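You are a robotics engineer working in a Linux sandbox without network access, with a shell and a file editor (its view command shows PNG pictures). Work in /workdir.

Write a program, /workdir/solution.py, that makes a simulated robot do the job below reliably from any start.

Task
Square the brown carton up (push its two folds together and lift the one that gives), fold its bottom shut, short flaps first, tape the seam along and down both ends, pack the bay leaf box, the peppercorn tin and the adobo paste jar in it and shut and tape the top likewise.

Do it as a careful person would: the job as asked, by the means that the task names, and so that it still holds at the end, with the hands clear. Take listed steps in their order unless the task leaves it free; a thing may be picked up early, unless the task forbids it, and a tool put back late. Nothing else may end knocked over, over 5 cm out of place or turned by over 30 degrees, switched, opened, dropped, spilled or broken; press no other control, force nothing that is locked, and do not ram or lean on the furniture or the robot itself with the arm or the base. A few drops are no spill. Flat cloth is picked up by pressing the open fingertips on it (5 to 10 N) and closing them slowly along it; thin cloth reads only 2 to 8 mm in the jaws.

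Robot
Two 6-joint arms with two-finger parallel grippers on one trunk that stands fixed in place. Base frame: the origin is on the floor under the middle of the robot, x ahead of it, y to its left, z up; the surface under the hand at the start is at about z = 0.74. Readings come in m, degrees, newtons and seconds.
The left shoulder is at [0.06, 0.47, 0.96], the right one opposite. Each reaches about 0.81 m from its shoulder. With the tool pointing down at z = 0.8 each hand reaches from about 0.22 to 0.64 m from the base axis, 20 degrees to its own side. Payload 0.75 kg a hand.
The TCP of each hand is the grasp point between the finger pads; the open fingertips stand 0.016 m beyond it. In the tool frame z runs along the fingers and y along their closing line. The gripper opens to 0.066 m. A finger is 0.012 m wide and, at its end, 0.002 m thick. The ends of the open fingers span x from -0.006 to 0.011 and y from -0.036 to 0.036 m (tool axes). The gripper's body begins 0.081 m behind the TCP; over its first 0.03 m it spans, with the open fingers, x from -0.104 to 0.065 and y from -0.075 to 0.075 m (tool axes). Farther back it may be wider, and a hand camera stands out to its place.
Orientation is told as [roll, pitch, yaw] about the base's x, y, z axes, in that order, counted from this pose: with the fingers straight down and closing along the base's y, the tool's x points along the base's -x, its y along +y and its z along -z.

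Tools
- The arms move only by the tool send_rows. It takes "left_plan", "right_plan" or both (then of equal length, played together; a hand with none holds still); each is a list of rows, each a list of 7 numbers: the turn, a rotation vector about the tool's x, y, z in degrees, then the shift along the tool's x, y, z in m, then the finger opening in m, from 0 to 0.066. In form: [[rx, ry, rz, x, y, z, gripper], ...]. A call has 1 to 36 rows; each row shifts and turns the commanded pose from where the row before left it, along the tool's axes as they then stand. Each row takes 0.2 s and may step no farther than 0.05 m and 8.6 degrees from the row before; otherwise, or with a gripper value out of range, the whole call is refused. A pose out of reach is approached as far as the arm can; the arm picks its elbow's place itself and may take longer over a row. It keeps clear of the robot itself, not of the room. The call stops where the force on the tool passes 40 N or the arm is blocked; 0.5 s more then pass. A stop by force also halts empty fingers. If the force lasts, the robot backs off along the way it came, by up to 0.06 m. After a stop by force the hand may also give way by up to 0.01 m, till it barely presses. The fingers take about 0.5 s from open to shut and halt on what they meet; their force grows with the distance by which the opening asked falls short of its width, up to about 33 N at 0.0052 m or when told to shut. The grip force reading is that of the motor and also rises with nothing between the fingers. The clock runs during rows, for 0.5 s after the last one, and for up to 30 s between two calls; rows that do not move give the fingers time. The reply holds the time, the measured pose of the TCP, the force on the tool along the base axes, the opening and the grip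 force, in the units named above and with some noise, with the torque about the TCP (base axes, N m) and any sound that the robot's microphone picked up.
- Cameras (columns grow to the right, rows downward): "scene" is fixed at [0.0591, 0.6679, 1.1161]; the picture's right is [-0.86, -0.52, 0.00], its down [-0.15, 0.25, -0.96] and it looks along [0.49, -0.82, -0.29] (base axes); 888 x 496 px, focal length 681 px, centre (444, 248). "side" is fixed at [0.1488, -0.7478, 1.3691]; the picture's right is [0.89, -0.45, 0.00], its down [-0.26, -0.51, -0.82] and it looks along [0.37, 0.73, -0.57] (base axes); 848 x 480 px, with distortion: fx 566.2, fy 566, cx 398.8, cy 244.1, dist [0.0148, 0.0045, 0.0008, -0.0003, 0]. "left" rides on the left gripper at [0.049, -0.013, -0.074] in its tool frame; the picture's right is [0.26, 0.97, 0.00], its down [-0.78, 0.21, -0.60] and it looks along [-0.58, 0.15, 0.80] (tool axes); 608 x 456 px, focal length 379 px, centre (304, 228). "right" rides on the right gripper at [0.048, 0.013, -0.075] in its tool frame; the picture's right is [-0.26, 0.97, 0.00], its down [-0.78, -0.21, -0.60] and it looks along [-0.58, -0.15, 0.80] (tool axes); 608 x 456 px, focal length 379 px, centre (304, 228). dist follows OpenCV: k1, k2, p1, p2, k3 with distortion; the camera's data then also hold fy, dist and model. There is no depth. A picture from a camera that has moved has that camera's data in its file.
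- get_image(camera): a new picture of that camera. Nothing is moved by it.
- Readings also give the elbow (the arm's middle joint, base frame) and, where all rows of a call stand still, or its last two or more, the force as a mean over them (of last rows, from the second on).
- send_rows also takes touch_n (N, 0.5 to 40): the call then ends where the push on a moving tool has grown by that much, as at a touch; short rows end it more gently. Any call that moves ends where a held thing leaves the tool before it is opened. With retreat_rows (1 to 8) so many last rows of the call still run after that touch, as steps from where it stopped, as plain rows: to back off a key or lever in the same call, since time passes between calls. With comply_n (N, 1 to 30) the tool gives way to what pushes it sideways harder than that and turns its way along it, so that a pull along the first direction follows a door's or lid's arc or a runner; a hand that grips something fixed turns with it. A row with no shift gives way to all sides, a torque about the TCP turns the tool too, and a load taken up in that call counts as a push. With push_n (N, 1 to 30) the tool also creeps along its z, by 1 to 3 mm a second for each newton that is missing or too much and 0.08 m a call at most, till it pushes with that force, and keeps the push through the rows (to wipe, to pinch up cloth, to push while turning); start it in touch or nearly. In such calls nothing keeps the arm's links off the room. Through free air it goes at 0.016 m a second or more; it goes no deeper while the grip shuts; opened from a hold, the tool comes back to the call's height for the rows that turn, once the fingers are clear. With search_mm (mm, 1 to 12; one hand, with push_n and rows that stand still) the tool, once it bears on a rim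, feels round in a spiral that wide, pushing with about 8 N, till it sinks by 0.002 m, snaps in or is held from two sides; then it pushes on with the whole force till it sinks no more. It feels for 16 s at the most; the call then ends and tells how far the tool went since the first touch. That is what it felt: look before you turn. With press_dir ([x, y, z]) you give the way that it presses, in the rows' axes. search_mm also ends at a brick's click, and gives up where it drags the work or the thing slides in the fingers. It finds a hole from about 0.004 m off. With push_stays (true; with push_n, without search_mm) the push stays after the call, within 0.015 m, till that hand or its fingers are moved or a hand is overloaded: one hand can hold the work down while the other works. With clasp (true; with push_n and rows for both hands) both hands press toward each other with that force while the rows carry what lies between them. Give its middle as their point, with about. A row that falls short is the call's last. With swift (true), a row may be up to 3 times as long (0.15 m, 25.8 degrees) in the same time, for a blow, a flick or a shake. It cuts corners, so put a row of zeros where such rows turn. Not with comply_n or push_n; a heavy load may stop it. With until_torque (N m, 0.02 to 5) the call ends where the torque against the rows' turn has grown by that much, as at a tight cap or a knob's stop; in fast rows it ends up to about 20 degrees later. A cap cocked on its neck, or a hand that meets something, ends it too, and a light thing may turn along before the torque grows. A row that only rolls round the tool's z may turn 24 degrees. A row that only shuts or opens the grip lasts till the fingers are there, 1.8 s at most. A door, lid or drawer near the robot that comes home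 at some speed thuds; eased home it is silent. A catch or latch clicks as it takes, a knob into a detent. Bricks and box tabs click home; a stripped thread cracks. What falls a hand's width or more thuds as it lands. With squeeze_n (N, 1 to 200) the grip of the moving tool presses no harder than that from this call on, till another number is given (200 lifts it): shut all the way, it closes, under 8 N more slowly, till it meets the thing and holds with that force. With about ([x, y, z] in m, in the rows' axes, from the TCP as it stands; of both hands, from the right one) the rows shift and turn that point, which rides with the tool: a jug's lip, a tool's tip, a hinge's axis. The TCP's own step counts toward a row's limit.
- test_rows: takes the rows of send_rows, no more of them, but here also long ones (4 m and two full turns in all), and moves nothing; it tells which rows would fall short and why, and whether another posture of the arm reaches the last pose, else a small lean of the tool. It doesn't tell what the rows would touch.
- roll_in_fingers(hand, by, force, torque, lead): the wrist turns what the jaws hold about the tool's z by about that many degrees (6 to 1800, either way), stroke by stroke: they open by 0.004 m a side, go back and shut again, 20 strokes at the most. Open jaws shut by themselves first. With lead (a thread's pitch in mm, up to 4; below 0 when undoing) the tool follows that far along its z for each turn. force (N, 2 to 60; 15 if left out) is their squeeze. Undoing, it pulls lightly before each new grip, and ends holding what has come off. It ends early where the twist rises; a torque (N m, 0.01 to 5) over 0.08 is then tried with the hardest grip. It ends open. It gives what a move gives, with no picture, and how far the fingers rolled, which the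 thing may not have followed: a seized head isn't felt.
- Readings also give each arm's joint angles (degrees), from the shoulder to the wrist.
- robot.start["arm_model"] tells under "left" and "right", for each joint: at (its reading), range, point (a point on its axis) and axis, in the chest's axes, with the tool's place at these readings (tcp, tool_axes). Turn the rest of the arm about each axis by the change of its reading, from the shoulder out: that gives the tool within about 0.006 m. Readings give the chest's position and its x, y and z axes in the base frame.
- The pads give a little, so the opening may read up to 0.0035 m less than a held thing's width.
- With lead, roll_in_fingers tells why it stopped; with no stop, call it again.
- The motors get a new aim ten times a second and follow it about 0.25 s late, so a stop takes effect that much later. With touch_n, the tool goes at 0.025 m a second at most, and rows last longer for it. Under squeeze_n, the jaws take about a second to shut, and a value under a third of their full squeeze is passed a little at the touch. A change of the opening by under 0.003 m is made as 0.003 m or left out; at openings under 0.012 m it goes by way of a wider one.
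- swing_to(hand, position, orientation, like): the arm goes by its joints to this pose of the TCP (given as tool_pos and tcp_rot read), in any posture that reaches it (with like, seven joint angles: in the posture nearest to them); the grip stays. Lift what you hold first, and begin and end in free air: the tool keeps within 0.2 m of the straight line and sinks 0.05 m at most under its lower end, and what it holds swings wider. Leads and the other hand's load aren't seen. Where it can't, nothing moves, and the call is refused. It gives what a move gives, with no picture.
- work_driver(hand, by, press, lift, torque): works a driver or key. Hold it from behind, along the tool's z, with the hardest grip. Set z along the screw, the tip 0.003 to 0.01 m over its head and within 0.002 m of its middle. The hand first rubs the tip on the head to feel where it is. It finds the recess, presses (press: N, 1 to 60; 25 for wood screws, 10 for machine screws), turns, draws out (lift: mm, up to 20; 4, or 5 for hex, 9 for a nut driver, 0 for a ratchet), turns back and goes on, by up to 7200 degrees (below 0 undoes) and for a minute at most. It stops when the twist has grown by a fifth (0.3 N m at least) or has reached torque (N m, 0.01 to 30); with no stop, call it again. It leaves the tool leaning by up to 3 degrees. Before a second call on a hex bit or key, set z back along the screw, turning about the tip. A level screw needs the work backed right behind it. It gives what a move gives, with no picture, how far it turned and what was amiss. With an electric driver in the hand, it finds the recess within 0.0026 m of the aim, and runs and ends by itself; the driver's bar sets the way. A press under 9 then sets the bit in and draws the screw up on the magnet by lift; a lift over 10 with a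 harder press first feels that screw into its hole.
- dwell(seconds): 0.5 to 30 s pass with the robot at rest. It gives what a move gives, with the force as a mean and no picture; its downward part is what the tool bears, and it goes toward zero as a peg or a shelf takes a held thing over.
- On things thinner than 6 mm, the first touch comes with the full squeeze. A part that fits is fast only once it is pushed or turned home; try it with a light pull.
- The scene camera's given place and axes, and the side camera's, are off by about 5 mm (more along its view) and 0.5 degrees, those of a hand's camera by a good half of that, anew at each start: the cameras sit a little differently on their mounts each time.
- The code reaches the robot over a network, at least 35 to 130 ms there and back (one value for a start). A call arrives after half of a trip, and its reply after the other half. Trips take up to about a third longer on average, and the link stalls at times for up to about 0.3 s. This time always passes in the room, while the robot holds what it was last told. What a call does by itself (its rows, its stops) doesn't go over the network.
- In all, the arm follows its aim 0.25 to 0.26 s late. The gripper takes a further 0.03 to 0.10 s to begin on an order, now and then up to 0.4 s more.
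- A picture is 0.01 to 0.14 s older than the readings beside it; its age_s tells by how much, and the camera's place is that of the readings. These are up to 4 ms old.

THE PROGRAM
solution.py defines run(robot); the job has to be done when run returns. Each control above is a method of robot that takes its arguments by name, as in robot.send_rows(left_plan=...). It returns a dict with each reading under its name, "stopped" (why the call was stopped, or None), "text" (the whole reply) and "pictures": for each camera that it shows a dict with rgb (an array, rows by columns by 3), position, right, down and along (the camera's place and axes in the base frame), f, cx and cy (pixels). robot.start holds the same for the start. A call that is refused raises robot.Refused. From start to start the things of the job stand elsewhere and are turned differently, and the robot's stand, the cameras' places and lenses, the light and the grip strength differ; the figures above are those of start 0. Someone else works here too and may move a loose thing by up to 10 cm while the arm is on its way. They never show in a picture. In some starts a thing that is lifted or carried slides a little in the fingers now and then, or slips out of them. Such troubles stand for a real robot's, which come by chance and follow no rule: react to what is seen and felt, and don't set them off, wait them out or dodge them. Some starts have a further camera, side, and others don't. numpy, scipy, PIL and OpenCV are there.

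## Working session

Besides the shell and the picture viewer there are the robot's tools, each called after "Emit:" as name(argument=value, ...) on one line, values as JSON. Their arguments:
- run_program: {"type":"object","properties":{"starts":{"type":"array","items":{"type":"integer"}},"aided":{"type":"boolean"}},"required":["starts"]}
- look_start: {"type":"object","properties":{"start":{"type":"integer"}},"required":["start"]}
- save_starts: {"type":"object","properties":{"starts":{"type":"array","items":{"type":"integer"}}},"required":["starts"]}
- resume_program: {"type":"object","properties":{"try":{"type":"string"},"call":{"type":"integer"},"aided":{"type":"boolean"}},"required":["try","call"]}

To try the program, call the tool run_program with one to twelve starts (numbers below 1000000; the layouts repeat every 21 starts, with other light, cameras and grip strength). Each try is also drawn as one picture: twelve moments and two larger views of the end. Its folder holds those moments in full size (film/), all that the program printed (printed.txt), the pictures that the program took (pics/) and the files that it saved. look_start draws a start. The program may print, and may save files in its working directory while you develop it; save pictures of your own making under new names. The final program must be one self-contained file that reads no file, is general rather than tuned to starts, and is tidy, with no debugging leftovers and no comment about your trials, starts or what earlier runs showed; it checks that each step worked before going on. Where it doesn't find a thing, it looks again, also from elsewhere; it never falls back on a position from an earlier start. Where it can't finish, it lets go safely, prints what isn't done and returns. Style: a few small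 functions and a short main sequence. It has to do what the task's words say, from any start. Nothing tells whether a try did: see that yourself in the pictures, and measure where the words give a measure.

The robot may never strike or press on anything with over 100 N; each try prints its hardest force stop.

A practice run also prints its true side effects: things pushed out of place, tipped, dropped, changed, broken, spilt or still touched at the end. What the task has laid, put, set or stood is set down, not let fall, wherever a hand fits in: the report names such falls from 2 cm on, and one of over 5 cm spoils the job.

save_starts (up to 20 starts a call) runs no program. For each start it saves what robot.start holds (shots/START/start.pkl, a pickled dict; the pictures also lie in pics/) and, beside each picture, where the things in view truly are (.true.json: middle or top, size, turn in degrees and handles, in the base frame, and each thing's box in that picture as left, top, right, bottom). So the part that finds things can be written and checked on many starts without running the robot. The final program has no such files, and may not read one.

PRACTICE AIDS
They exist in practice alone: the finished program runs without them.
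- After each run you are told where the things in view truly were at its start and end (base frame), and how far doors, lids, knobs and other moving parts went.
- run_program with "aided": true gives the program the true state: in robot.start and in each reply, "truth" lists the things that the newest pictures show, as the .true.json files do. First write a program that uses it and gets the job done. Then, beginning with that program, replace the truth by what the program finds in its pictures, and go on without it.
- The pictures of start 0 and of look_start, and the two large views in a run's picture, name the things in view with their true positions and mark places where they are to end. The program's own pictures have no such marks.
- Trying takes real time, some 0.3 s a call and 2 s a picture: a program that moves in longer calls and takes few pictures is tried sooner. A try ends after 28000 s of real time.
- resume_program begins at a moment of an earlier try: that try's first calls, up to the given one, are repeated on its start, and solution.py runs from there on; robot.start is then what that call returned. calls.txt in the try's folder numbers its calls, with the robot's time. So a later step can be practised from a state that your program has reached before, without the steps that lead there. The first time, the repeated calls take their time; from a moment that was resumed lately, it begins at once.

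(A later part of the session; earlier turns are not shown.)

```bash
cd /workdir && cat src/k_job.py src/z_main.py
```

```text
# ---------------------------------------------------------------- the job

class Job:
    """The steps of the job. Each sees what came of it, and can be begun again after trouble."""

    def __init__(self, rig):
        self.rig = rig
        self.guesses = []               # what the carton may be like, the likeliest first
        self.in_hand = None             # the arm that holds something, what that is, and how to put it back
        self.lost = None                # the arm that has lost something, and what
        self.waiting = [BAY, TIN, JAR]
        self.flaws = []
        self.pivot = HOME.place         # where the carton is turned round
        self.room = self.carton = self.views = self.landing = self.gun_home = self.parking = None

    def survey(self):
        rig = self.rig
        flat, views = calibrate(rig)
        foot = flat.points(FLAT_RIM)[:, 0]
        room = self.room = Room(min(0.29, foot.min()), foot.max() + 0.02)
        if room.back < 0.57:
            behind = V(room.back, HOME.place[1], TABLE)
            room.back = max(room.back, bare_depth(view_from(rig, rig.right, behind + V(-0.17, 0, 0.42), behind), behind))
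        say('    front %.3f back %.3f (%.3f)' % (room.front, room.back, foot.max() + 0.02))
        for arm, kind, side in ((rig.right, GUN, V(0.45, -0.57, TABLE)), (rig.left, TRAY, V(0.48, 0.15, TABLE))):
            room.note(kind, look_for(rig, arm, kind, find(views, kind, side, 0.3) or Site(side, 0)))
        for kind in self.waiting:
            room.note(kind, look_for(rig, rig.left, kind, find(views, kind, room.site(TRAY).place, 0.15) or room.site(TRAY)))
        park(rig, rig.left)
        self.gun_home, self.carton = room.site(GUN), Carton(flat, 'lying', STANDING, True, 88)

    def make_room(self):
        """Chooses where to work, and moves the gun aside if it is in the way there."""
        room = self.room
        squaring = squaring_site(room, self.carton.site, [GUN])
        inverted = closing_site(room, self.carton.but(lie='inverted'), [GUN])
        upright = closing_site(room, self.carton.but(lie='upright'), [GUN, *self.waiting])
        self.landing = {'inverted': landing_site(room, UPEND, inverted, 0), 'lying': lying_site(room),
                        'upright': landing_site(room, STAND_UP, upright, 0.07)}
        clasps = [(squaring, UPEND, False), (self.landing['inverted'], UPEND, True),
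                  (self.landing['lying'], STAND_UP, False), (self.landing['upright'], STAND_UP, True)]
        self.parking = parking_site(room, self.gun_home, squaring, clasps)
        if not parking_site(room, room.site(GUN), squaring, clasps[:2]).near(room.site(GUN), 0.012, 5):
            self.fetch_gun()
            self.lay_gun(self.parking)

    def fetch_gun(self):
        gun = self.room.note(GUN, look_for(self.rig, self.rig.right, GUN, self.room.site(GUN)))
        self.in_hand = self.rig.right, GUN, lambda: self.lay_gun(self.parking)
        take_gun(self.rig, gun)

    def lay_gun(self, site):
        lay_gun_down(self.rig, self.room.note(GUN, site))
        self.in_hand = None

    def return_gun(self):
        for _ in range(3):
            if look_for(self.rig, self.rig.right, GUN, self.room.site(GUN)).near(self.gun_home, 0.025, 15):
                return
            self.fetch_gun()
            self.lay_gun(self.gun_home)
        raise Trouble('the tape gun is not in its place')

    def see(self, arms=None):
        """Finds the carton again, and which of the guesses about it is right."""
        for _ in range(3):
            self.views = carton_views(self.rig, arms or self.rig.arms, self.guesses[0])
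            fits = sorted((fit_carton(self.views, guess) for guess in self.guesses), key=lambda fit: -fit[0])
            if {SHUT, AJAR} <= {guess.flaps for guess in self.guesses}:
                is_shut = slot_width(self.views[-1], fits[0][2].rim) < 0.005
                say('      slot %.0f' % (1000 * slot_width(self.views[-1], fits[0][2].rim)))
                fits = [fit for fit in fits if (fit[2].flaps == SHUT) == is_shut]
            _, share, best = fits[0]
            self.carton = best.but(site=best.site.facing(np.mean([guess.site.yaw for guess in self.guesses])))
            told(BOX, self.carton.site, '')
            if share > 0.4 and self.carton.site.near(self.guesses[0].site, 0.05, 360):
                self.guesses = [self.carton]
                return self.carton
            self.guesses = [guess.but(site=Site(self.carton.site.place, guess.site.yaw)) for guess in self.guesses]
        raise Trouble('the carton is not seen as it should be')

    def expect(self, **changes):
        """Notes what a move should make of the carton, beside what it was before."""
        self.guesses = [self.carton.but(**changes), self.carton]

    def carry(self, choose):
        """Carries the carton to the site that is chosen for it, unless it may stay where it is."""
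        for _ in range(3):
            before, goal = self.carton, choose()
            if before.site.near(goal, 0.012, 5):
                return
            self.expect(site=goal)
            tumble(self.rig, before.site, goal, shifting(self.room, before, goal))
            self.see()
        raise Trouble('the carton could not be moved to its place')

    def place_flat(self):
        for tries in range(8):
            flat = look_for(self.rig, self.rig.right, FLAT, self.carton.site.moved(u=0.075)).moved(u=-0.075)
            self.carton = self.carton.but(site=flat, skew=90)
            goal = squaring_site(self.room, flat)
            if flat.near(goal, 0.006 + 0.002 * tries, 2 + 0.5 * tries):
                return
            degrees = goal.yaw - flat.yaw
            stop = swivelling_site(self.room, flat, goal) if abs(degrees) > 2 else goal
            if abs(degrees) > 2 and flat.near(stop, 0.025, 1):
                self.expect(site=swivelled(flat, degrees))
                swivel(self.rig, flat, degrees)
            else:
                self.expect(site=Site(stop.place, flat.yaw))
                slide(self.rig, flat, stop.place)
            self.carton = self.guesses[0]
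        raise Trouble('the flat carton could not be moved to its place')

    def square_up(self):
        for _ in range(3):
            if self.carton.lie != 'lying' or self.carton.skew < 5:
                return
            if self.carton.skew > 80:
                self.place_flat()
            self.guesses = [self.carton.but(skew=skew) for skew in (0, 40, 85)]
            square(self.rig, self.carton.site, min(84, 90 - self.carton.skew))
            self.see()
        raise Trouble('the carton does not stay square')

    def upend(self):
        self.square_up()
        self.turn_over(UPEND)

    def turn_over(self, how):
        before = self.carton
        if before.lie == how.before:
            self.expect(site=self.landing[how.after], lie=how.after, flaps=STANDING, open_below=how is UPEND,
                        skew=before.skew * (how is UPEND))
            tumble(self.rig, before.site, self.landing[how.after], how)
            self.see()
        if self.carton.lie != how.after:
            raise Trouble('the carton did not turn over')

    def shut(self):
        """Folds the upper flaps, and leaves the left hand holding the long ones down."""
        rig = self.rig
        self.carry(lambda: closing_site(self.room, self.carton, [GUN, BOX], self.carton.site))
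        for before, after, fold in ((STANDING, SHORT_IN, fold_short_flaps), (SHORT_IN, NEAR_IN, fold_near_flap)):
            if self.carton.flaps == before:
                self.expect(flaps=after)
                fold(rig, self.carton.rim)
                if self.see().flaps != after:
                    raise Trouble('a flap did not stay folded')
        before = self.carton
        if before.flaps == SHUT:
            return take_hold(rig, before.rim)
        self.guesses = [before.but(flaps=flaps) for flaps in (SHUT, AJAR, NEAR_IN)]
        fold_long_flaps(rig, before.rim, 30 * (before.flaps == AJAR))
        if self.see([rig.right]).flaps != SHUT:
            raise Trouble('the long flaps are not shut')

    def tape_end(self, last=False):
        """Shuts the carton, and tapes the right half of its seam and the end wall below that."""
        rig = self.rig
        for _ in range(3):
            self.shut()
            rim = self.carton.rim
            self.guesses = [self.carton, self.carton.but(flaps=AJAR)]
            self.fetch_gun()
            tape_half(rig, rim)
            let_go(rig, rim)
            self.lay_gun(self.gun_home if last else self.parking)
            if self.see().flaps != SHUT:
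                raise Trouble('the tape does not hold the flaps')
            if is_taped(rig, self.carton.rim):
                return
        self.flaws.append('the tape has a gap')

    def turn_round(self):
        """Turns the carton end for end, in three stages."""
        if self.carton.site.yaw > -120:
            self.carry(lambda: turning_site(self.room, self.carton))
            self.pivot = self.carton.site.place
        for yaw in (-130, -220, HOME.yaw - 180):
            before = self.carton
            if before.site.yaw > yaw + 12:
                self.expect(site=Site(self.pivot, yaw))
                steer(self.rig, before.rim, led_to(before, Site(self.pivot, yaw)))
                if self.see().site.yaw > yaw + 12:
                    raise Trouble('the carton did not turn round')
        self.carton = self.carton.but(site=self.carton.site.moved(yaw=180))
        self.guesses = [self.carton]

    def next_to_pack(self):
        """The first thing that can be packed with ease, or else the easiest, and its route."""
        routes = []
        for kind in self.waiting:
            routes.append((*route(self.room, kind), kind))
            say('    route', kind.name, '%.1f' % routes[-1][0], routes[-1][1], routes[-1][2] and (routes[-1][2][0].place[:2], routes[-1][2][1]))
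            if routes[-1][0] < 9:
                break
        cost, grasp, relay, kind = min(routes, key=lambda choice: choice[0])
        if cost > 200:
            raise Trouble(f'the {kind.name} is out of reach')
        return kind, grasp, relay

    def is_packed(self, kind):
        """Looks into the carton, and strikes a thing off if it is seen there."""
        box = self.carton.site
        view = view_from(self.rig, self.rig.right, box.at(0, 0, 0.38), box.place, 40)
        inside = view.cover([box.points(block((-0.105, 0.105), (-0.07, 0.07), (0.01, 0.05)))], view.pose)
        say('    inside', [(k.name[:3], int((view.marks(k.colour)[inside > 0] > 0.5).sum())) for k in (BAY, TIN, JAR)])
        if (view.marks(kind.colour)[inside > 0] > 0.5).sum() < 300:
            return False
        self.waiting.remove(kind)
        del self.room.things[kind.name]
        return True

    def pack_one(self):
        """Takes the next thing to the carton, by way of a spot between the hands if need be."""
        rig, room = self.rig, self.room
        room.note(BOX, self.carton.site)
        for _ in range(4):
            kind, grasp, relay = self.next_to_pack()
            arm = getattr(rig, grasp.side)
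            park(rig, rig.left if arm is rig.right else rig.right)
            before = room.site(kind)
            item = room.note(kind, look_for(rig, arm, kind, before))
            if not item.near(before, 0.02, 360) or kind.period and abs(sind(item.yaw - before.yaw)) > 0.17:
                continue
            self.in_hand = arm, kind, lambda: put_down(rig, arm, kind, item, grasp)
            pick(rig, arm, kind, item, grasp)
            if relay:
                put_down(rig, arm, kind, room.note(kind, relay[0]), relay[1])
                self.in_hand = None
                continue
            put_in(rig, kind, self.carton.site)
            self.in_hand = None
            if not self.is_packed(kind):
                self.flaws.append(f'the {kind.name} is not seen in the carton')
                self.waiting.remove(kind)
                del room.things[kind.name]
            return self.see()
        raise Trouble(f'the {kind.name} could not be brought to the carton')

    def pack(self, count):
        while len(self.waiting) > 3 - count:
            self.pack_one()

    def withdraw(self):
        """Lifts both hands clear; puts back what one of them holds, or looks for what it has lost."""
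        rig = self.rig
        rig.move(*[arm.line(*way_out(arm), step=0.015) for arm in rig.arms])
        for arm in rig.arms:
            rig.anchor(arm)
        if self.in_hand:
            arm, kind, put_back = self.in_hand
            if arm.grip == 0 and arm.opening > 0.012:
                put_back()
            elif arm.grip == 0:
                self.lost = arm, kind
                self.room.note(kind, Site(V(*arm.at[0][:2], TABLE), self.room.site(kind).yaw))
            arm.load, arm.lever, self.in_hand = (0, NONE), NONE, None
        if self.lost:
            arm, kind = self.lost
            if kind is GUN or not self.is_packed(kind):
                find_fallen(rig, self.room, arm, kind)
            self.lost = None

    def insist(self, step):
        """Tries a step till it works; after trouble, withdraws and looks at the carton first."""
        for tries in range(8):
            try:
                if tries:
                    self.withdraw()
                    if self.guesses:
                        self.see()
                return step()
            except Trouble as error:
                trouble = error
                say('TROUBLE', error, '@', [f.name for f in traceback.extract_tb(error.__traceback__)][1:])
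        raise trouble

    def give_up(self):
        """Puts down what is held, returns the gun if that can be done, and takes the hands away."""
        for step in (self.withdraw, self.gun_home and self.return_gun, self.withdraw):
            try:
                if step:
                    step()
            except Trouble as trouble:
                print('Not cleared away, as', trouble)


def steps_of(job):
    return [('finding the things', job.survey),
            ('making room', job.make_room),
            ('squaring the carton up', job.square_up),
            ('turning its bottom up', job.upend),
            ('shutting its bottom and taping one end', job.tape_end),
            ('turning it round', job.turn_round),
            ('taping the other end of its bottom', job.tape_end),
            ('laying it on its side', lambda: job.turn_over(LAY_BACK)),
            ('standing it up', lambda: job.turn_over(STAND_UP)),
            *[(f'packing thing {count} of 3', lambda count=count: job.pack(count)) for count in (1, 2, 3)],
            ('shutting its top and taping one end', job.tape_end),
            ('turning it round again', job.turn_round),
            ('taping the other end of its top', lambda: job.tape_end(last=True)),
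            ('putting the tape gun back', job.return_gun)]


def run(robot):
    job = Job(Rig(robot))
    steps = steps_of(job)
    try:
        while steps:
            job.insist(steps[0][1])
            del steps[0]
    except Trouble as trouble:
        print(f'Stopped, as {trouble}. Not done:', '; '.join(name for name, _ in steps))
        job.give_up()
    for flaw in job.flaws:
        print('Not sure to be right:', flaw)
    if not steps and not job.flaws:
        print('The carton is packed, and taped below and above.')
```

```bash
cd /workdir && cat src/a_geo.py src/b_arm.py
```

```text
import itertools
import math
from collections import namedtuple

import cv2
import numpy as np
from scipy.ndimage import map_coordinates
from scipy.optimize import least_squares
from scipy.spatial.transform import Rotation

X, Y, Z = np.eye(3)
NONE = np.zeros(3)
TABLE = 0.74
OPEN = 0.066


class Trouble(Exception):
    """A step cannot be finished."""


# ---------------------------------------------------------------- geometry

def V(*values):
    return np.array(values, float)


def unit(v):
    return np.asarray(v, float) / np.linalg.norm(v)


def spin(vector):
    """Rotation matrix of a rotation vector in radians."""
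    return Rotation.from_rotvec(vector).as_matrix()


def turn(axis, degrees):
    return spin(unit(axis) * math.radians(degrees))


def rotvec(R):
    return Rotation.from_matrix(R).as_rotvec()


def angle_between(A, B):
    return math.degrees(math.acos(min(1, max(-1, (np.sum(A * B) - 1) / 2))))


def frame(z, x):
    """Axes whose z is given and whose x is as near to the given one as can be."""
    z = unit(z)
    x = unit(x - z * (x @ z))
    return np.column_stack([x, np.cross(z, x), z])


def rx(a):
    c, s = math.cos(a), math.sin(a)
    return np.array([[1, 0, 0], [0, c, -s], [0, s, c]])


def ry(a):
    c, s = math.cos(a), math.sin(a)
    return np.array([[c, 0, s], [0, 1, 0], [-s, 0, c]])


def rz(a):
    c, s = math.cos(a), math.sin(a)
    return np.array([[c, -s, 0], [s, c, 0], [0, 0, 1]])


def sind(degrees):
    return math.sin(math.radians(degrees))


def cosd(degrees):
    return math.cos(math.radians(degrees))


def heading(azimuth):
    return V(cosd(azimuth), sind(azimuth), 0)


def bearing(vector):
    return math.degrees(math.atan2(vector[1], vector[0]))


def block(x, y, z):
    return np.array(list(itertools.product(x, y, z)))


def drum(x, y, radius, z):
    return np.array([V(x, y, height) + radius * heading(azimuth) for azimuth in range(0, 360, 15) for height in z])


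class Site:
    """A level frame. On the carton, u runs along its length to the right and v away from the robot."""

    def __init__(self, place, yaw):
        self.place, self.yaw, self.axes = np.array(place, float), float(yaw), rz(math.radians(yaw))
        self.u, self.v = self.axes.T[:2]

    def at(self, u, v, z=0):
        return self.place + self.axes @ V(u, v, z)

    def moved(self, u=0, v=0, z=0, yaw=0):
        return Site(self.at(u, v, z), self.yaw + yaw)

    def points(self, local):
        return self.place + local @ self.axes.T

    def near(self, other, distance, degrees):
        return np.linalg.norm(self.place - other.place) < distance and abs(self.yaw - other.yaw) < degrees

    def facing(self, yaw):
        """This site, or else the same turned end for end, whichever is nearer to a yaw."""
        return Site(self.place, yaw + (self.yaw - yaw + 90) % 180 - 90)

    def toward(self, other, share):
        return Site(self.place + (other.place - self.place) * share, self.yaw + (other.yaw - self.yaw) * share)


# ---------------------------------------------------------------- kinematics

DOWN = np.diag([-1.0, 1.0, -1.0])
SHOULDER = {'left': V(0.06, 0.47, 0.96), 'right': V(0.06, -0.47, 0.96)}
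JOINT_SIGNS = {'left': V(-1, 1, 1, -1, 1, -1), 'right': V(1, 1, 1, 1, 1, 1)}
JOINT_MIN = np.radians([-172, -102, 4, -170, -102, -170])
JOINT_MAX = np.radians([172, 68, 175, 170, 123, 170])
STIFFNESS = V(80, 160, 280, 85, 250, 13)
UPPER_ARM, FOREARM, HAND = V(0.06, 0, 0.3), 0.3, 0.1997
FLANGE = np.array([[0, 0, 1.0], [0, 1, 0], [-1, 0, 0]])


def chain(side, q):
    """The tool's place and axes, and a point on each joint's axis with its direction."""
    R1 = rz(q[0])
    R3 = R1 @ ry(q[1] + q[2] - math.pi / 2)
    R4 = R3 @ rx(q[3])
    R6 = R4 @ ry(q[4]) @ rx(q[5])
    shoulder = SHOULDER[side]
    elbow = shoulder + R1 @ ry(q[1]) @ UPPER_ARM
    wrist = elbow + R3[:, 0] * FOREARM
    points = np.array([shoulder, shoulder, elbow, wrist, wrist, wrist])
    axes = np.array([Z, R1[:, 1], R1[:, 1], R3[:, 0], R4[:, 1], R6[:, 0]])
    return wrist + R6[:, 0] * HAND, R6 @ FLANGE, points, axes


def pointing(azimuth, tilt):
    """Tool axes: tilted from straight down toward an azimuth."""
    return rz(math.radians(azimuth)) @ ry(math.radians(-tilt)) @ DOWN


def forward(side, q):
    return chain(side, q)[:2]


def jacobian(side, q):
    p, _, points, axes = chain(side, q)
    return np.vstack([np.cross(axes, p - points).T, axes.T])


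def posture(side, p, R, near=None):
    """Joint angles for a pose, with the wrist bent the way nearest to near; None out of reach."""
    d = p - R[:, 2] * HAND - SHOULDER[side]
    span, upper = np.linalg.norm(d), np.linalg.norm(UPPER_ARM)
    if not 0.1 < span < upper + FOREARM - 0.004:
        return None
    crank = math.atan2(UPPER_ARM[0], UPPER_ARM[2])
    rise = math.acos((upper ** 2 + span ** 2 - FOREARM ** 2) / (2 * upper * span))
    bend = math.acos((span ** 2 - upper ** 2 - FOREARM ** 2) / (2 * upper * FOREARM))
    arm = [math.atan2(d[1], d[0]), math.atan2(math.hypot(d[0], d[1]), d[2]) - rise - crank, bend + crank]
    M = (rz(arm[0]) @ ry(arm[1] + arm[2] - math.pi / 2)).T @ R @ FLANGE.T
    ways = [V(*arm, math.atan2(s * M[1, 0], -s * M[2, 0]), s * math.acos(min(1, max(-1, M[0, 0]))),
              math.atan2(s * M[0, 1], s * M[0, 2])) for s in (1, -1)]
    return ways[0] if near is None else min(ways, key=lambda way: np.abs(way - near).sum())


def inverse(side, p, R, near=None):
    """Likewise, but None also beyond the joints' limits."""
    q = posture(side, p, R, near)
    return q if q is not None and np.all(q > JOINT_MIN) and np.all(q < JOINT_MAX) else None


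def refine(side, q, p, R):
    """Joint angles close to q that agree with a finely measured pose."""
    p0, R0 = forward(side, q)
    J = jacobian(side, q) * V(1, 1, 1, 0.1, 0.1, 0.1)[:, None]
    return q + np.linalg.solve(J.T @ J + 1e-4 * np.eye(6), J.T @ np.r_[p - p0, 0.1 * rotvec(R @ R0.T)])


def lag(side, q, way):
    """How far the soft joints stay behind their aim: sag under the links' weight, and friction."""
    _, R, points, axes = chain(side, q)
    load = np.zeros(6)
    for joint, centre, mass in ((1, points[1:3].mean(0), 0.8), (2, points[2:4].mean(0), 0.75),
                                (5, points[3] + 0.09 * R[:, 2], 0.7)):
        load[:joint + 1] += (axes * np.cross(centre - points, -9.81 * mass * Z)).sum(1)[:joint + 1]
    friction = V(0.1, 0.25 + 0.085 * abs(load[1]), 0.45, 0.33, 0.3, 0.25)
    return np.radians(V(0, 0.13, 0.1, 0.4, 0.35, 0) * load - way * friction)


# ---------------------------------------------------------------- arms

TIP = V(0.002, 0, 0.016)
EASY_WRIST = V(0, 0, 1.5, 0, 1.5, 0)


def with_tip(point, axes, grip=0, push=NONE, tip=TIP):
    """The pose (place, axes, opening, push) that has a point of the fingers at a point of the room."""
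    return point - axes @ tip, axes, grip, push


def raised(pose, height):
    return pose[0] + Z * height, pose[1], pose[2], NONE


def in_reach(side, pose):
    """A pose, drawn toward the shoulder as far as the arm needs."""
    p, R = pose[:2]
    for _ in range(40):
        if np.linalg.norm(p - R[:, 2] * HAND - SHOULDER[side]) > 0.57:
            p = p + 0.005 * unit((SHOULDER[side] - p) * V(1, 1, 0))
    return (p, *pose[1:])


def above(poses, height):
    """The poses of both hands, raised and within reach."""
    return [in_reach(side, raised(pose, height)) for side, pose in zip(SHOULDER, poses)]


def way_out(arm):
    """Poses that take a hand's push off, back it away a little and lift it."""
    p, R = arm.at
    back = (p - R[:, 2] * V(0.015, 0.015, 0), R, arm.grip, NONE)
    return back, in_reach(arm.side, raised(back, np.clip(1.05 - p[2], 0.02, 0.17)))


class Arm:
    """One arm. Poses are true ones: the errors of the readings are allowed for."""

    def __init__(self, side, reply):
        self.side = side
        self.errors = np.zeros(12)      # joint offsets, then shift and turn of the camera on its mount
        self.grey = np.zeros(2)         # the tint that the table has in its camera
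        self.way = np.zeros(6)          # the direction in which each joint last moved
        self.trim = np.zeros(6)         # how much each joint was measured to lag beyond the model
        self.grip, self.push = OPEN, np.zeros(3)
        self.load = (0.0, np.zeros(3))  # mass in the hand, and its centre in the tool's frame
        self.lever = np.zeros(3)        # where the push acts, in the tool's frame
        self.read(reply)
        self.aim = (forward(side, self.reading)[0] + V(0.001, 0, 0.0055), DOWN)
        self.target = self.reading.copy()

    def read(self, reply):
        get = lambda name: np.array(reply[f'{self.side}_{name}'], float)
        q = np.radians(np.delete(get('joint angles'), 2)) * JOINT_SIGNS[self.side]
        R = Rotation.from_euler('xyz', get('tcp_rot'), degrees=True).as_matrix() @ DOWN
        self.reading = refine(self.side, q, get('tool_pos'), R)
        self.force, self.opening = get('wrist_force'), float(get('opening'))

    @property
    def at(self):
        return forward(self.side, self.reading + self.errors[:6])

    @property
    def goal(self):
        return forward(self.side, self.target + self.errors[:6])

    @property
    def pose(self):
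        return (*self.goal, self.grip, self.push)

    def point(self, local):
        """Where a point of the tool is."""
        p, R = self.at
        return p + R @ local

    def solve(self, p, R, near):
        q = inverse(self.side, p, R, near)
        if q is None:
            raise Trouble(f'the {self.side} hand cannot reach {np.round(p, 3)}')
        return q

    def steps(self, path):
        """A path in joint readings, with the opening and push at each."""
        q, steps = self.target + self.errors[:6], []
        for p, R, grip, push in path:
            q = self.solve(p, R, q)
            steps.append((q - self.errors[:6], grip, push))
        return steps

    def strain(self):
        """How far the soft joints give under the hand's push and load."""
        weight, R = 9.81 * self.load[0] * Z, self.goal[1]
        wrench = np.r_[self.push + weight, np.cross(R @ self.load[1], weight) + np.cross(R @ self.lever, self.push)]
        return jacobian(self.side, self.target).T @ wrench / STIFFNESS

    def command(self):
        return forward(self.side, self.target - lag(self.side, self.target, self.way) - self.trim + self.strain())

    def row(self, q, grip, push):
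        """The row that takes the commanded pose to where it must be for the hand to push so at q."""
        self.way = np.clip(self.way + (q - self.target) / math.radians(0.4), -1, 1)
        self.target, self.grip, self.push = q, grip, push
        (p, R), (p0, R0) = self.command(), self.aim
        twist, shift = np.degrees(rotvec(R0.T @ R)), R0.T @ (p - p0)
        twist *= min(1, 8.5 / (np.linalg.norm(twist) + 1e-9))
        shift *= min(1, 0.049 / (np.linalg.norm(shift) + 1e-9))
        self.aim = (p0 + R0 @ shift, R0 @ spin(np.radians(twist)))
        return [float(value) for value in (*twist, *shift, grip)]

    def compliance(self):
        """How far the hand gives to a force, as a matrix."""
        J = jacobian(self.side, self.target)[:3]
        return J / STIFFNESS @ J.T

    def miss(self):
        return self.goal[0] - self.at[0]

    def halted(self):
        """After a stop the commanded pose is the measured one."""
        self.target, self.push = self.reading.copy(), np.zeros(3)
        self.trim[:] = 0
        self.aim = self.command()

    def line(self, *keys, step=0.03, after=None):
        """Poses along straight lines through keys (place, axes, opening, push); None keeps a value."""
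        poses = list(after or [])
        for key in keys:
            p0, R0, _, f0 = last = poses[-1] if poses else self.pose
            p1, R1, grip, f1 = (old if new is None else new for new, old in zip((*key, None, None, None), last))
            twist = rotvec(R0.T @ R1)
            n = math.ceil(max(np.linalg.norm(p1 - p0) / step, angle_between(R0, R1) / 6.5,
                              np.linalg.norm(f1 - f0) / 4, 1) - 1e-6)
            poses += [(p0 + (p1 - p0) * t, R0 @ spin(twist * t), grip, f0 + (f1 - f0) * t)
                      for t in np.arange(1, n + 1) / n]
        return poses

    def swing(self, p, R, grip, near):
        """Poses along an even move of the joints; where the wrist passes through straight, it moves alone."""
        first, last = self.target + self.errors[:6], self.solve(p, R, near)
        keys = [first, last]
        if first[4] * last[4] < 0:
            straight = first + (last - first) * first[4] / (first[4] - last[4])
            keys[1:1] = [straight + np.eye(6)[4] * np.clip(q[4], -0.23, 0.15) for q in (first, last)]
        poses = []
        for q0, q1 in zip(keys, keys[1:]):
            fine = [forward(self.side, q0 + (q1 - q0) * t) for t in np.linspace(0, 1, 21)]
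            pace = max(max(np.linalg.norm(a[0] - b[0]) / 0.035, angle_between(a[1], b[1]) / 7)
                       for a, b in zip(fine, fine[1:]))
            n = max(1, math.ceil(pace * 20), math.ceil(np.abs(q1 - q0).max() / 0.2))
            poses += [(*forward(self.side, q0 + (q1 - q0) * i / n), grip, NONE) for i in range(1, n + 1)]
        return poses


class Rig:
    """Both arms and their cameras."""

    def __init__(self, robot):
        self.robot = robot
        self.arms = self.left, self.right = Arm('left', robot.start), Arm('right', robot.start)
        self.heard = ''
        self.doubted = None             # where a thing was last missed from close by

    def move(self, left=None, right=None, shortfall=0.012, **options):
        """Plays lists of poses; a hand that is stopped, or falls short by more than is allowed, is trouble."""
        paths = {arm: arm.steps(path) for arm, path in zip(self.arms, (left, right)) if path}
        count = max(map(len, paths.values()))
        for first in range(0, count, 36):
            rows = range(first, min(count, first + 36))
            plans = {arm.side + '_plan': [arm.row(*path[min(i, len(path) - 1)]) for i in rows]
                     for arm, path in paths.items()}
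            reply = self.robot.send_rows(**plans, **options)
            self.left.read(reply)
            self.right.read(reply)
            self.heard = reply.get('heard', '')
            halted = [arm for arm in paths if reply['stopped']
                      or f'{arm.side} hand out of reach' in reply['text'] and np.linalg.norm(arm.miss()) > shortfall]
            for arm in halted:
                arm.halted()
            if halted:
                raise Trouble(reply['stopped'] or f'the {halted[0].side} hand fell short')

    def go(self, left, right, step=0.03):
        """Moves each hand that is given a pose there along a straight line."""
        self.move(*[pose and arm.line(pose, step=step) for arm, pose in zip(self.arms, (left, right))])

    def travel(self, left, right, near=(EASY_WRIST, EASY_WRIST)):
        """Swings each hand that is given a pose there through free air, and sees that it arrives."""
        paths = [pose and arm.swing(*pose[:3], like) for arm, pose, like in zip(self.arms, (left, right), near)]
        self.move(*paths, shortfall=np.inf)
        for arm, path in zip(self.arms, paths):
            if path and (np.abs(arm.reading - arm.target).max() > 0.2 or np.linalg.norm(arm.miss()) > 0.02):
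                say('    REPOSTURE', arm.side, np.degrees(arm.reading - arm.target).round())
                self.anchor(arm)

    def anchor(self, arm):
        """Gives an arm its commanded pose and posture outright, where rows only add to the last."""
        p, R = arm.command()
        try:
            reply = self.robot.swing_to(
                hand=arm.side, position=p.tolist(),
                orientation=Rotation.from_matrix(R @ DOWN).as_euler('xyz', degrees=True).tolist(),
                like=np.insert(np.degrees(arm.target * JOINT_SIGNS[arm.side]), 2, 0).tolist())
        except self.robot.Refused as refusal:
            arm.halted()
            raise Trouble(f'the {arm.side} arm cannot swing: {refusal}') from None
        arm.aim = p, R
        arm.read(reply)

    def follow(self, hands, angles, strength=1.15):
        """Bends a flap by the poses hands(angle, strength), and adapts the strength to how the flap keeps up."""
        for angle in angles:
            pushes = [strong[3] - weak[3] for weak, strong in zip(hands(angle, 0), hands(angle, 1))]
            for _ in range(3):
                self.go(*hands(angle, strength), 0.007)
                behind = sum(push @ arm.miss() for arm, push in zip(self.arms, pushes))
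                give = sum(push @ arm.compliance() @ push for arm, push in zip(self.arms, pushes))
                show(f'follow {angle} k{strength:.2f} lag{1000 * behind / np.linalg.norm(pushes, axis=1).max():.0f}')
                strength = np.clip(strength + np.clip(0.6 * behind / give, -0.25, 0.2), 0.5, 1.9)
                if behind < 0.007 * np.linalg.norm(pushes, axis=1).max():
                    break
        return strength

    def one(self, arm, path, **options):
        self.move(**{arm.side: path}, **options)

    def wait(self, seconds):
        reply = self.robot.dwell(seconds=seconds)
        for arm in self.arms:
            arm.read(reply)

    def settle(self, *arms, within=0.0015):
        """Corrects hands in free air till they are where they were sent."""
        for _ in range(3):
            again = {}
            for arm in arms:
                if np.linalg.norm(arm.miss()) > within:
                    miss = arm.reading - arm.target
                    wrong = np.abs(miss) > np.radians([0.08, 0.08, 0.08, 0.3, 0.15, 0.6])
                    arm.trim += miss * wrong
                    arm.way[wrong] = -np.sign(miss[wrong])
                    again[arm.side] = [arm.pose]
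            if not again:
                break
            self.move(**again)

    def look(self, arm):
        return View(arm, self.robot.get_image(camera=arm.side)['pictures'][arm.side])
```

```bash
cd /workdir && cat src/d_survey.py src/d_things.py src/i_pack.py
```

```text
PARKED = {'left': V(0.33, 0.42, 1.08), 'right': V(0.33, -0.56, 1.08)}
CALIBRATION_VIEWS = {
    'right': [((0.40, -0.06, 1.05), 160), ((0.24, -0.19, 1.07), 40), ((0.26, -0.03, 1.05), -70),
              ((0.30, -0.54, 1.03), -40), ((0.34, -0.52, 1.02), -140)],
    'left': [((0.22, 0.06, 1.08), 50), ((0.45, 0.07, 1.02), 60), ((0.27, 0.02, 1.04), -70),
             ((0.36, -0.07, 1.05), 180), ((0.48, 0.22, 1.03), -100)]}


def send(rig, arm, pose):
    rig.travel(*[pose if other is arm else None for other in rig.arms])


def park(rig, arm):
    send(rig, arm, (PARKED[arm.side], DOWN, OPEN))


def view_from(rig, arm, eye, spot, roll=0):
    send(rig, arm, looking(arm.side, V(*eye), spot, roll))
    return rig.look(arm)


def calibrate(rig):
    """Finds the flat carton, and from several views of it the errors of both arms. Returns its site and the views."""
    park(rig, rig.left)
    for y in (-0.24, -0.05, -0.42, -0.24):
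        rough = spot_flat(view_from(rig, rig.right, (0.3, y, 1.17), V(0.42, y, TABLE), 90))
        if not rough:
            continue
        views = []
        for arm in (rig.right, rig.left):
            own = [view_from(rig, arm, eye, rough.at(0.07, 0), roll) for eye, roll in CALIBRATION_VIEWS[arm.side]]
            arm.grey = np.median([view.commonest((-0.12, -0.05), (0.2, 0.3)) for view in own], axis=0)
            views += own
            park(rig, arm)
        sightings = [(view, found) for view in views if (found := locate_camera(view))]
        errors, flat, misfits = adjust(sightings, rough)
        say('    misfits', misfits.round(1), errors)
        if (misfits < 10).sum() >= 7:
            for arm in rig.arms:
                arm.errors = errors[arm.side]
            return flat, views
    raise Trouble('the flat carton was not found')


# ---------------------------------------------------------------- finding things

END, SIDE_WALL = 0.1135, 0.0785                  # from the carton's middle to the outside of its walls
MIDDLE = {'lying': 0.0785, 'inverted': 0.126, 'upright': 0.054}    # height of its middle over the table
RIM = 0.051                                      # from its middle to the creases of the flaps

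# Hues from and to and least strength, against the table's tint; the pixels of print that are bridged.
Colour = namedtuple('Colour', 'low high least bridge', defaults=[0])
CARD = Colour(35, 85, 0.17)

# bodies: the parts that have the colour; hull: half length, half width, rounding and height; period: of its yaw
Kind = namedtuple('Kind', 'name colour bodies hull period')
BAY = Kind('bay leaf box', Colour(115, 165, 0.07, 6), [block((-0.045, 0.045), (-0.025, 0.025), [0.04])],
           (0.045, 0.025, 0, 0.04), 180)
TIN = Kind('peppercorn tin', Colour(-8, 22, 0.5), [drum(0, 0, 0.022, [0.044])], (0, 0, 0.0265, 0.045), 0)
JAR = Kind('adobo paste jar', Colour(64, 92, 0.5), [drum(0, 0, 0.025, (0.036, 0.044))], (0, 0, 0.0265, 0.045), 0)
TRAY = Kind('tray', Colour(-25, 22, 0.16), [block((-0.085, 0.085), (-0.13, 0.13), (0, 0.013))], (0.07, 0.115, 0.015, 0.014), 180)
GUN = Kind('tape gun', Colour(-8, 76, 0.55), [drum(0.036, 0.01, 0.054, (0.005, 0.053)),
                                         block((-0.153, -0.026), (-0.028, -0.007), (0.014, 0.044))],
           (0.124, 0.033, 0.03, 0.06), 360)
FLAT = Kind('flat carton', CARD, [block((-0.184, 0.184), (-0.125, 0.125), (0.001, 0.01))], (0.185, 0.127, 0, 0.013), 180)
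BOX = Kind('carton', CARD, None, (END, SIDE_WALL, 0.005, 0.185), 180)


def tipped(kind, bodies, up, forward, size):
    """A thing that stands on edge, its underside to its right; size is its half length, half width and height."""
    bodies = [body @ frame(up, forward) for body in bodies]
    foot = V(*bodies[0].mean(0)[:2], np.vstack(bodies)[:, 2].min())
    return kind._replace(bodies=[body - foot for body in bodies], hull=(*size[:2], 0, size[2]))


BAY_BLOCK = block((-0.045, 0.045), (-0.025, 0.025), (0, 0.036))
GUN_PARTS = [*GUN.bodies, drum(0.141, -0.05, 0.013, (0.005, 0.053))]
GUN_UPSIDE_DOWN = GUN._replace(bodies=[body * V(1, -1, 1) for body in GUN_PARTS])
# How a thing may lie after a fall; the first is as it should.
LIES = {BAY.name: [BAY._replace(bodies=[BAY_BLOCK]), tipped(BAY, [BAY_BLOCK], -Y, X, (0.045, 0.018, 0.05)),
                   tipped(BAY, [BAY_BLOCK], X, Y, (0.025, 0.018, 0.09))],
        GUN.name: [GUN._replace(bodies=GUN_PARTS), GUN_UPSIDE_DOWN, tipped(GUN, GUN_PARTS, heading(-68), X, (0.15, 0.025, 0.1)),
                   tipped(GUN, GUN_PARTS, heading(83), -X, (0.15, 0.025, 0.1))]}


def fit_thing(views, kind, rough):
    """How well the pictures bear a thing out (pixels, and share of the outline), and its site near a rough one."""
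    site = lambda x: Site(V(x[0], x[1], TABLE), x[2])
    x, share, pixels = fit_outline(views, kind.colour, lambda x: [site(x).points(body) for body in kind.bodies],
                                   (*rough.place[:2], rough.yaw), (0.02, 0.02, 15 * (kind.period > 0)))
    told(kind, site(x), f'share {share:.2f} views {len(views)} h {kind.hull[3]} px {pixels:.0f}')
    return pixels, share, site(x)


def find(views, kind, middle, size):
    """The rough site of a thing within a square round a middle, or None."""
    height = TABLE + min(0.07, kind.bodies[0][:, 2].max())
    plans, grids = zip(*[view.from_above(view.marks(kind.colour), height, middle, size, 0.004) for view in views])
    plan = sum(plans) / np.maximum(1, sum(np.abs(plan) for plan in plans))
    score, rough = best_match(plan, grids[0], kind.bodies, range(-180, kind.period - 179, 10), 0.012)
    say('      found', kind.name, '%.2f' % score) if score < 0.45 else None
    return rough if score > 0.2 else None


def search(rig, arm, lies, near):
    """How a thing lies, and its site: seen from two sides above its last site, or else from higher up and round about."""
    views, length = [], lies[0].hull[0]
    for du, dv, height in ((0, 0, 0), (0, 0, 0), (0, 0, 0.1), (0, 0.12, 0.1), (0, -0.12, 0.1), (-0.12, 0, 0.1), (0.12, 0, 0.1)):
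        spot = near.place + V(du, dv, 0.03)
        away = bearing(spot - SHOULDER[arm.side])
        eye = spot + Z * (0.29 + height + min(length, 0.08)) - 0.08 * heading(away + 55 * (-1) ** len(views))
        views = [*views[-1:], view_from(rig, arm, eye, spot, away)]
        fits = [(*fit_thing(views, lie, rough), lie) for lie in lies
                if len(views) > 1 and (rough := find(views, lie, spot, 0.16 + length))]
        _, share, site, lie = max(fits, key=lambda fit: fit[0], default=(0, 0, None, None))
        if share > 0.35:
            return lie, site
    raise Trouble(f'the {lies[0].name} was not found')


def look_for(rig, arm, kind, near):
    return search(rig, arm, [kind], near)[1]


def hover_over(rig, arm, kind, site, pose):
    """Brings the hand to a pose over a thing, and sees from there that the thing is still where it was."""
    rig.one(arm, arm.line(pose))
    _, share, seen = fit_thing([rig.look(arm)], kind, site)
    if share > 0.15 and seen.near(site, 0.015, 10):
        return seen
    if rig.doubted and site.near(rig.doubted, 0.006, 360):      # a second look found it there, so glare hides it
        return site
    rig.doubted = site
    raise Trouble(f'the {kind.name} has moved')


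def lower_round(rig, arm, *poses):
    """Lowers the open fingers round a thing; they must not land on anything."""
    rig.one(arm, arm.line(*poses, step=0.008))
    say('      miss', (arm.miss() * 1000).round())
    if arm.miss()[2] < -0.009:
        raise Trouble('a finger has landed on something')
    rig.settle(arm)


# Angles of the left, right, near and far flap.
STANDING, SHORT_IN, NEAR_IN, AJAR, SHUT = (0, 0, 0, 0), (66, 66, 0, 0), (87, 87, 45, 0), (87, 87, 50, 50), (90, 90, 90, 90)


class Carton(namedtuple('Carton', 'site lie flaps open_below skew')):
    """The carton as it is, or may be: flaps are the upper ones, and skew is 90 when it is flat."""

    @property
    def rim(self):
        return self.site.moved(z=MIDDLE[self.lie] + RIM)

    def but(self, **changes):
        return self._replace(**changes)

    def bodies(self):
        """The corners of the walls and of each flap that stands out from them."""
        bodies = [block((-END, END), (-SIDE_WALL, SIDE_WALL), (-RIM - 0.001, RIM + 0.001))]
        for azimuth, angle in zip((0, 180, 90, -90), self.flaps):
            half, reach, sunk = (0.108, 0.0765, 0) if azimuth % 180 else (0.073, 0.1115, 0.003)
            for side, fold in [(1, angle)] + [(-1, 0)] * self.open_below:
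                flap = block((-0.002, 0.0015), (-half, half), (0, FLAP)) @ ry(math.radians(fold)).T
                bodies.append(Site(NONE, azimuth).points(flap + V(-reach, 0, RIM - sunk)) * V(1, 1, side))
        if self.lie == 'lying':
            rise = V(sind(self.skew), 0, cosd(self.skew))
            shape, middle = np.array([X, -rise, Y]), Z * BOARD + rise * WIDE / 2
        else:
            shape, middle = np.array([X, heading(90 - self.skew), Z]), Z * MIDDLE[self.lie]
        return [self.site.points(body @ shape + middle) for body in bodies]


def carton_views(rig, arms, carton):
    """Pictures of the carton from above its left and its right end."""
    eyes = {rig.left: V(-0.09, 0.2, 0.36), rig.right: V(-0.05, -0.22, 0.36)}
    spot = carton.site.at(0, 0, MIDDLE[carton.lie] + 0.02)
    rig.travel(*[arm in arms and looking(arm.side, spot + eyes[arm], spot, bearing(-eyes[arm])) for arm in rig.arms])
    return [rig.look(arm) for arm in arms]


def fit_carton(views, guess):
    """How well the pictures bear a guess out (pixels, and share of the outline), and the guess with its site and skew refined."""
    at = lambda x: guess.but(site=Site(V(x[0], x[1], TABLE), x[2]), skew=x[3])
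    loose = guess.open_below * (15 if guess.lie == 'lying' else 0.7)
    x, share, pixels = fit_outline(views, CARD, lambda x: at(x).but(flaps=x[4:]).bodies(),
                                   (*guess.site.place[:2], guess.site.yaw, guess.skew, *guess.flaps),
                                   (0.05, 0.05, 20, loose, *[0.1 if guess.flaps == SHUT else 8] * 4))
    FITS.append(f'{guess.lie[:3]}/{guess.site.yaw:.0f}/{x[3]:.1f}/{"/".join("%.0f" % a for a in x[4:])} {share:.2f} {pixels / 1000:.1f}k')
    return pixels, share, at(x)


def slot_width(view, rim):
    """How wide the dark slot between the long flaps is."""
    points = rim.points(block(np.linspace(-0.02, 0.02, 9), np.arange(-0.04, 0.04, 0.001), [0.002]))
    light = np.median(sample(view.rgb.mean(2), view.pixels(points)).reshape(9, -1), axis=0)
    return 0.001 * (light < 0.5 * np.percentile(light, 80)).sum()


def bare_length(view, rim, line):
    """How much of a line on the carton, in steps of 4 mm, looks like the card on either side of it: no tape."""
    shades = np.dstack([np.log(view.rgb.mean(2) + 2), view.tint()]).transpose(2, 0, 1)

    def strip(*offsets):
        pixels = view.pixels(rim.points(np.array(line) + Y * V(*offsets)[:, None, None]))
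        return np.median([sample(shade, pixels) for shade in shades], axis=1)
    contrast = np.mean([np.linalg.norm(strip(*side * V(0.005, 0.01, 0.015)) - strip(*side * V(0.033, 0.037, 0.041)), axis=0)
                        for side in (-1, 1)], axis=0)
    say('      contrast', (contrast * 100).astype(int))
    return 0.004 * (contrast < 0.07).sum()


def is_taped(rig, rim):
    """Whether tape is seen all along the right half of the seam, and down the end wall below it."""
    view = view_from(rig, rig.right, rim.at(0.33, 0, 0.17), rim.at(END, 0, -0.01), rim.yaw + 180)
    seam = bare_length(view, rim, [(u, 0, 0.003) for u in np.arange(0, 0.106, 0.004)])
    wall = bare_length(view, rim, [(END, 0, -z) for z in np.arange(0.008, 0.038, 0.004)])
    say('    tape gaps', seam, wall)
    return seam < 0.01 and wall < 0.006


def bare_depth(view, middle):
    """How far ahead the table is bare behind a point, short of anything coloured that stands there."""
    plan, grid = view.from_above(view.marks(Colour(-180, 180, 0.13)), TABLE, middle, 0.2, 0.004)
    strip = plan[:, np.abs(grid[0, :, 1] - middle[1]) < 0.085]
    taken = ((strip >= 0).mean(1) > 0.15) & (grid[:, 0, 0] > middle[0])
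    return grid[taken, 0, 0].min(initial=middle[0] + 0.2) - 0.045


# ---------------------------------------------------------------- packing

# The fingers tilt along the thing's azimuth and grip it off its middle by along; lean and veer help them to reach.
Grasp = namedtuple('Grasp', 'side azimuth tilt along lean veer', defaults=(0, 0))
PACKING_TILT = 27
LIFT = {'left': 0.08, 'right': 0.2}              # the right hand has to pass over the carton
SLOTS = {BAY.name: (-1, 1), TIN.name: (1, 1), JAR.name: (1, -1)}      # corners of the carton


def grasping(kind, item, grasp, grip=OPEN):
    way = heading(grasp.azimuth)
    axes = turn(way, grasp.lean) @ pointing(grasp.azimuth + grasp.veer, grasp.tilt)
    return item.at(0, 0, kind.hull[3] - 0.009) + way * grasp.along, axes, grip, NONE


def grasp_cost(room, kind, item, grasp):
    pose = grasping(kind, item, grasp)
    stages = pose, raised(pose, LIFT[grasp.side])
    if any(inverse(grasp.side, *stage[:2]) is None for stage in stages):
        return 1000.0
    return float(max(room.strain(grasp.side, stage, (kind, TRAY), 0.013) for stage in stages))


def packing_grasp(room, kind, item):
    """The cost of the best grasp with which the right hand can put a thing into the carton, and that grasp."""
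    radial = bearing(item.place - SHOULDER['right'])
    azimuths = (item.yaw, item.yaw + 180) if kind.period else radial + np.arange(-60, 61, 15)
    grasps = [Grasp('right', azimuth, PACKING_TILT + more, 0.02 * (kind is BAY)) for azimuth in azimuths for more in (0, 7, 14)]
    unease = lambda grasp: 1 - cosd(grasp.azimuth - radial) + over(grasp.tilt, PACKING_TILT, 7)
    return min((grasp_cost(room, kind, item, grasp) + unease(grasp), grasp) for grasp in grasps)


def fetching_grasp(room, kind, item):
    """Likewise for any grasp of either hand that will do to bring the thing nearer."""
    grasps = []
    for side, tilt, lean in itertools.product(SHOULDER, (5, 20, 30, 40, 48), (0, -7, 7, -14, 14, -20, 20)):
        if kind.period:
            ways = itertools.product((item.yaw, item.yaw + 180), (0, -0.025, 0.025), (0, -12, 12))
        else:
            ways = [(bearing(item.place - SHOULDER[side]) + turned, 0, 0) for turned in range(-90, 91, 15)]
        grasps += [Grasp(side, azimuth, tilt, along, lean, veer) for azimuth, along, veer in ways]
    unease = lambda grasp: np.sum((V(*grasp[2:]) / V(45, 0.03, 10, 10)) ** 2)
    return min((grasp_cost(room, kind, item, grasp) + unease(grasp) + 0.3 * (1 - cosd(grasp.azimuth - bearing(item.place - SHOULDER[grasp.side]))), grasp) for grasp in grasps)


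def halfway(room, kind, grasp):
    """The cost of the best free spot where the right hand can take a thing over, that spot, and the grasp that sets it down."""
    tray, best = room.site(TRAY), (np.inf, None, None)
    for x, y, yaw in itertools.product(np.arange(room.front + 0.04, room.back - 0.03, 0.015),
                                       np.arange(-0.01, 0.19, 0.015), (35, 55, 75, 95)):
        item = Site(V(x, y, TABLE), yaw)
        foot = item.points(rim_points(kind))
        on_tray = np.all(np.abs((foot - tray.place) @ tray.axes)[:, :2] < V(0.069, 0.114))
        cost = over(-room.gap(foot, (kind, TRAY) if on_tray else (kind,)), -0.018, 0.005) + ((y - 0.07) / 0.1) ** 2
        if cost < min(best[0], 8):
            cost += min(grasp_cost(room, kind, item, Grasp('right', yaw, PACKING_TILT + more, 0.02 * (kind is BAY))) + more / 7
                        for more in (0, 7))
            for azimuth in (yaw, yaw - 180) if kind.period else (yaw - 40, yaw - 130):
                way = Grasp(grasp.side, azimuth, grasp.tilt, grasp.along)
                best = min(best, (cost + grasp_cost(room, kind, item, way), item, way), key=lambda choice: choice[0])
    return best


def route(room, kind):
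    """The cost of packing a thing, its first grasp, and the spot and grasp to set it down with if it needs a second."""
    direct = *packing_grasp(room, kind, room.site(kind)), None
    if direct[0] < 3:
        return direct
    cost, grasp = fetching_grasp(room, kind, room.site(kind))
    further, *relay = halfway(room, kind, grasp)
    return direct if direct[0] < 3 + cost + further else (3 + cost + further, grasp, relay)


def check_held(arm, kind):
    if not 0.042 < arm.opening < 0.058:
        raise Trouble(f'the {kind.name} is not in the fingers')


def pick(rig, arm, kind, item, grasp):
    """Grips a thing and lifts it; the hand's camera tells whether it has stayed as it was in the fingers."""
    send(rig, arm, raised(grasping(kind, item, grasp), LIFT[arm.side]))
    item = hover_over(rig, arm, kind, item, raised(grasping(kind, item, grasp), 0.06))
    pose = grasping(kind, item, grasp)
    wide = (pose[0] + heading(grasp.azimuth - 90) * 0.032 * sind(grasp.lean), *pose[1:])   # for a leaning hand's lower finger
    hover_over(rig, arm, kind, item, raised(wide, 0.03))
    rig.settle(arm)
    lower_round(rig, arm, raised(wide, 0.018), raised(pose, 0.016), pose)
    rig.one(arm, [(*pose[:2], 0, NONE)] * 6, squeeze_n=9 if kind is BAY else 16)
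    show('gripped', kind)
    check_held(arm, kind)
    before = rig.look(arm).marks(kind.colour)
    heights = 0.003, 0.006, 0.008, 0.009, 0.01, 0.03, LIFT[arm.side]
    rig.one(arm, arm.line(*[raised(arm.pose, height) for height in heights], step=0.018))
    show('lifted', kind)
    check_held(arm, kind)
    after = rig.look(arm).marks(kind.colour)
    say('      kept', kind.name, (before > 0.5).sum(), '%.2f' % np.mean(after[before > 0.5] < -0.5))
    if ((before > 0.5) & (after < -0.5)).sum() > 0.3 * (before > 0.5).sum():
        raise Trouble(f'the {kind.name} has slid in the fingers')


def put_down(rig, arm, kind, item, grasp):
    pose = grasping(kind, item, grasp, 0)
    send(rig, arm, raised(pose, LIFT[arm.side]))
    rig.one(arm, arm.line(raised(pose, 0.02), step=0.02))
    rig.settle(arm)
    rig.one(arm, arm.line(raised(pose, -0.002), step=0.005))
    show('put', kind)
    check_held(arm, kind)
    rig.one(arm, arm.line(*[(None, None, OPEN)] * 4, raised((*pose[:2], OPEN), LIFT[arm.side]), step=0.015))
    show('let go', kind)


def put_in(rig, kind, box):
    """Lowers a thing between the open flaps, moves it over to its corner and lets go of it on the floor."""
    arm, (end, side) = rig.right, SLOTS[kind.name]
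    axes = box.axes @ pointing(90 * side, PACKING_TILT)
    at = lambda u, v, z, lean=0: (box.at(end * u, side * v, kind.hull[3] - 0.005 + z), turn(box.v, -end * lean) @ axes)
    way_in = [at(0, 0.018, 0.155), at(0, 0.041, 0.135), at(0, 0.042, 0.06), at(0.04, 0.042, 0.025, 9)]
    rig.travel(None, (*at(0, 0.018, 0.2), 0))
    rig.settle(arm)
    rig.move(right=arm.line(*way_in, step=0.012))
    rig.settle(arm)
    show('in', kind)
    rig.move(right=arm.line(at(0.04, 0.042, 0.003, 9), step=0.005))
    show('floor', kind)
    check_held(arm, kind)
    rig.move(right=arm.line(*[(None, None, 0.062)] * 4, at(0.04, 0.042, 0.04, 9), *way_in[2::-1], at(0, 0.018, 0.21), step=0.012))
    show('packed', kind)


def toppling(side, lie, site, angle, gap=0):
    """The shut fingertips on the left face of a thing on edge, when it has tipped by an angle to its right."""
    _, half, _, height = lie.hull
    point = site.at(0, -half) + site.axes @ turn(X, angle) @ V(0, 2 * half + 0.003 + gap, height - 0.012)
    return with_tip(point, pointing(bearing(site.place - SHOULDER[side]), 15), 0)


def topple(rig, room, lie, site):
    """Pushes a thing that stands on edge over onto its underside."""
    length, half, _, height = lie.hull
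    last, alone = bearing((height, 2 * half)) + 12, [room.things[lie.name][0]]

    def cost(choice):
        arm, site = choice
        poses = [toppling(arm.side, lie, site, *stage) for stage in ((0, 0.025), (last, 0))]
        landing = site.points(block((-length, length), (-half - height - 0.02, 0), [0.02]))
        return (sum(room.strain(arm.side, pose, alone) for pose in poses) + room.crowding(landing, alone)
                + over(room.front, landing[:, 0].min(), 0.002))
    arm, site = min(itertools.product(rig.arms, [site, site.moved(yaw=180)][:360 // lie.period]), key=cost)
    start = toppling(arm.side, lie, site, 0, 0.025)
    park(rig, rig.left if arm is rig.right else rig.right)
    send(rig, arm, in_reach(arm.side, raised(start, 0.12)))
    rig.one(arm, arm.line(raised(start, 0.025)))
    rig.settle(arm)
    lower_round(rig, arm, start)
    rig.one(arm, arm.line(*[toppling(arm.side, lie, site, angle) for angle in np.linspace(0, last, 9)], step=0.005))
    rig.one(arm, arm.line(in_reach(arm.side, raised(arm.pose, 0.12))))


def find_fallen(rig, room, arm, kind):
    """Finds a thing that has fallen, and lays it as it should lie."""
    lies = LIES.get(kind.name, [kind])
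    room.note(kind, search(rig, arm, lies, room.site(kind))[1])
    for _ in range(4):
        lie, site = search(rig, arm, lies, room.site(kind))
        room.note(kind, site)
        if lie is lies[0]:
            return
        if lie is GUN_UPSIDE_DOWN:
            room.note(kind, turn_gun_over(rig, site))
        else:
            topple(rig, room, lie, site)
    raise Trouble(f'the {kind.name} could not be laid flat')
```

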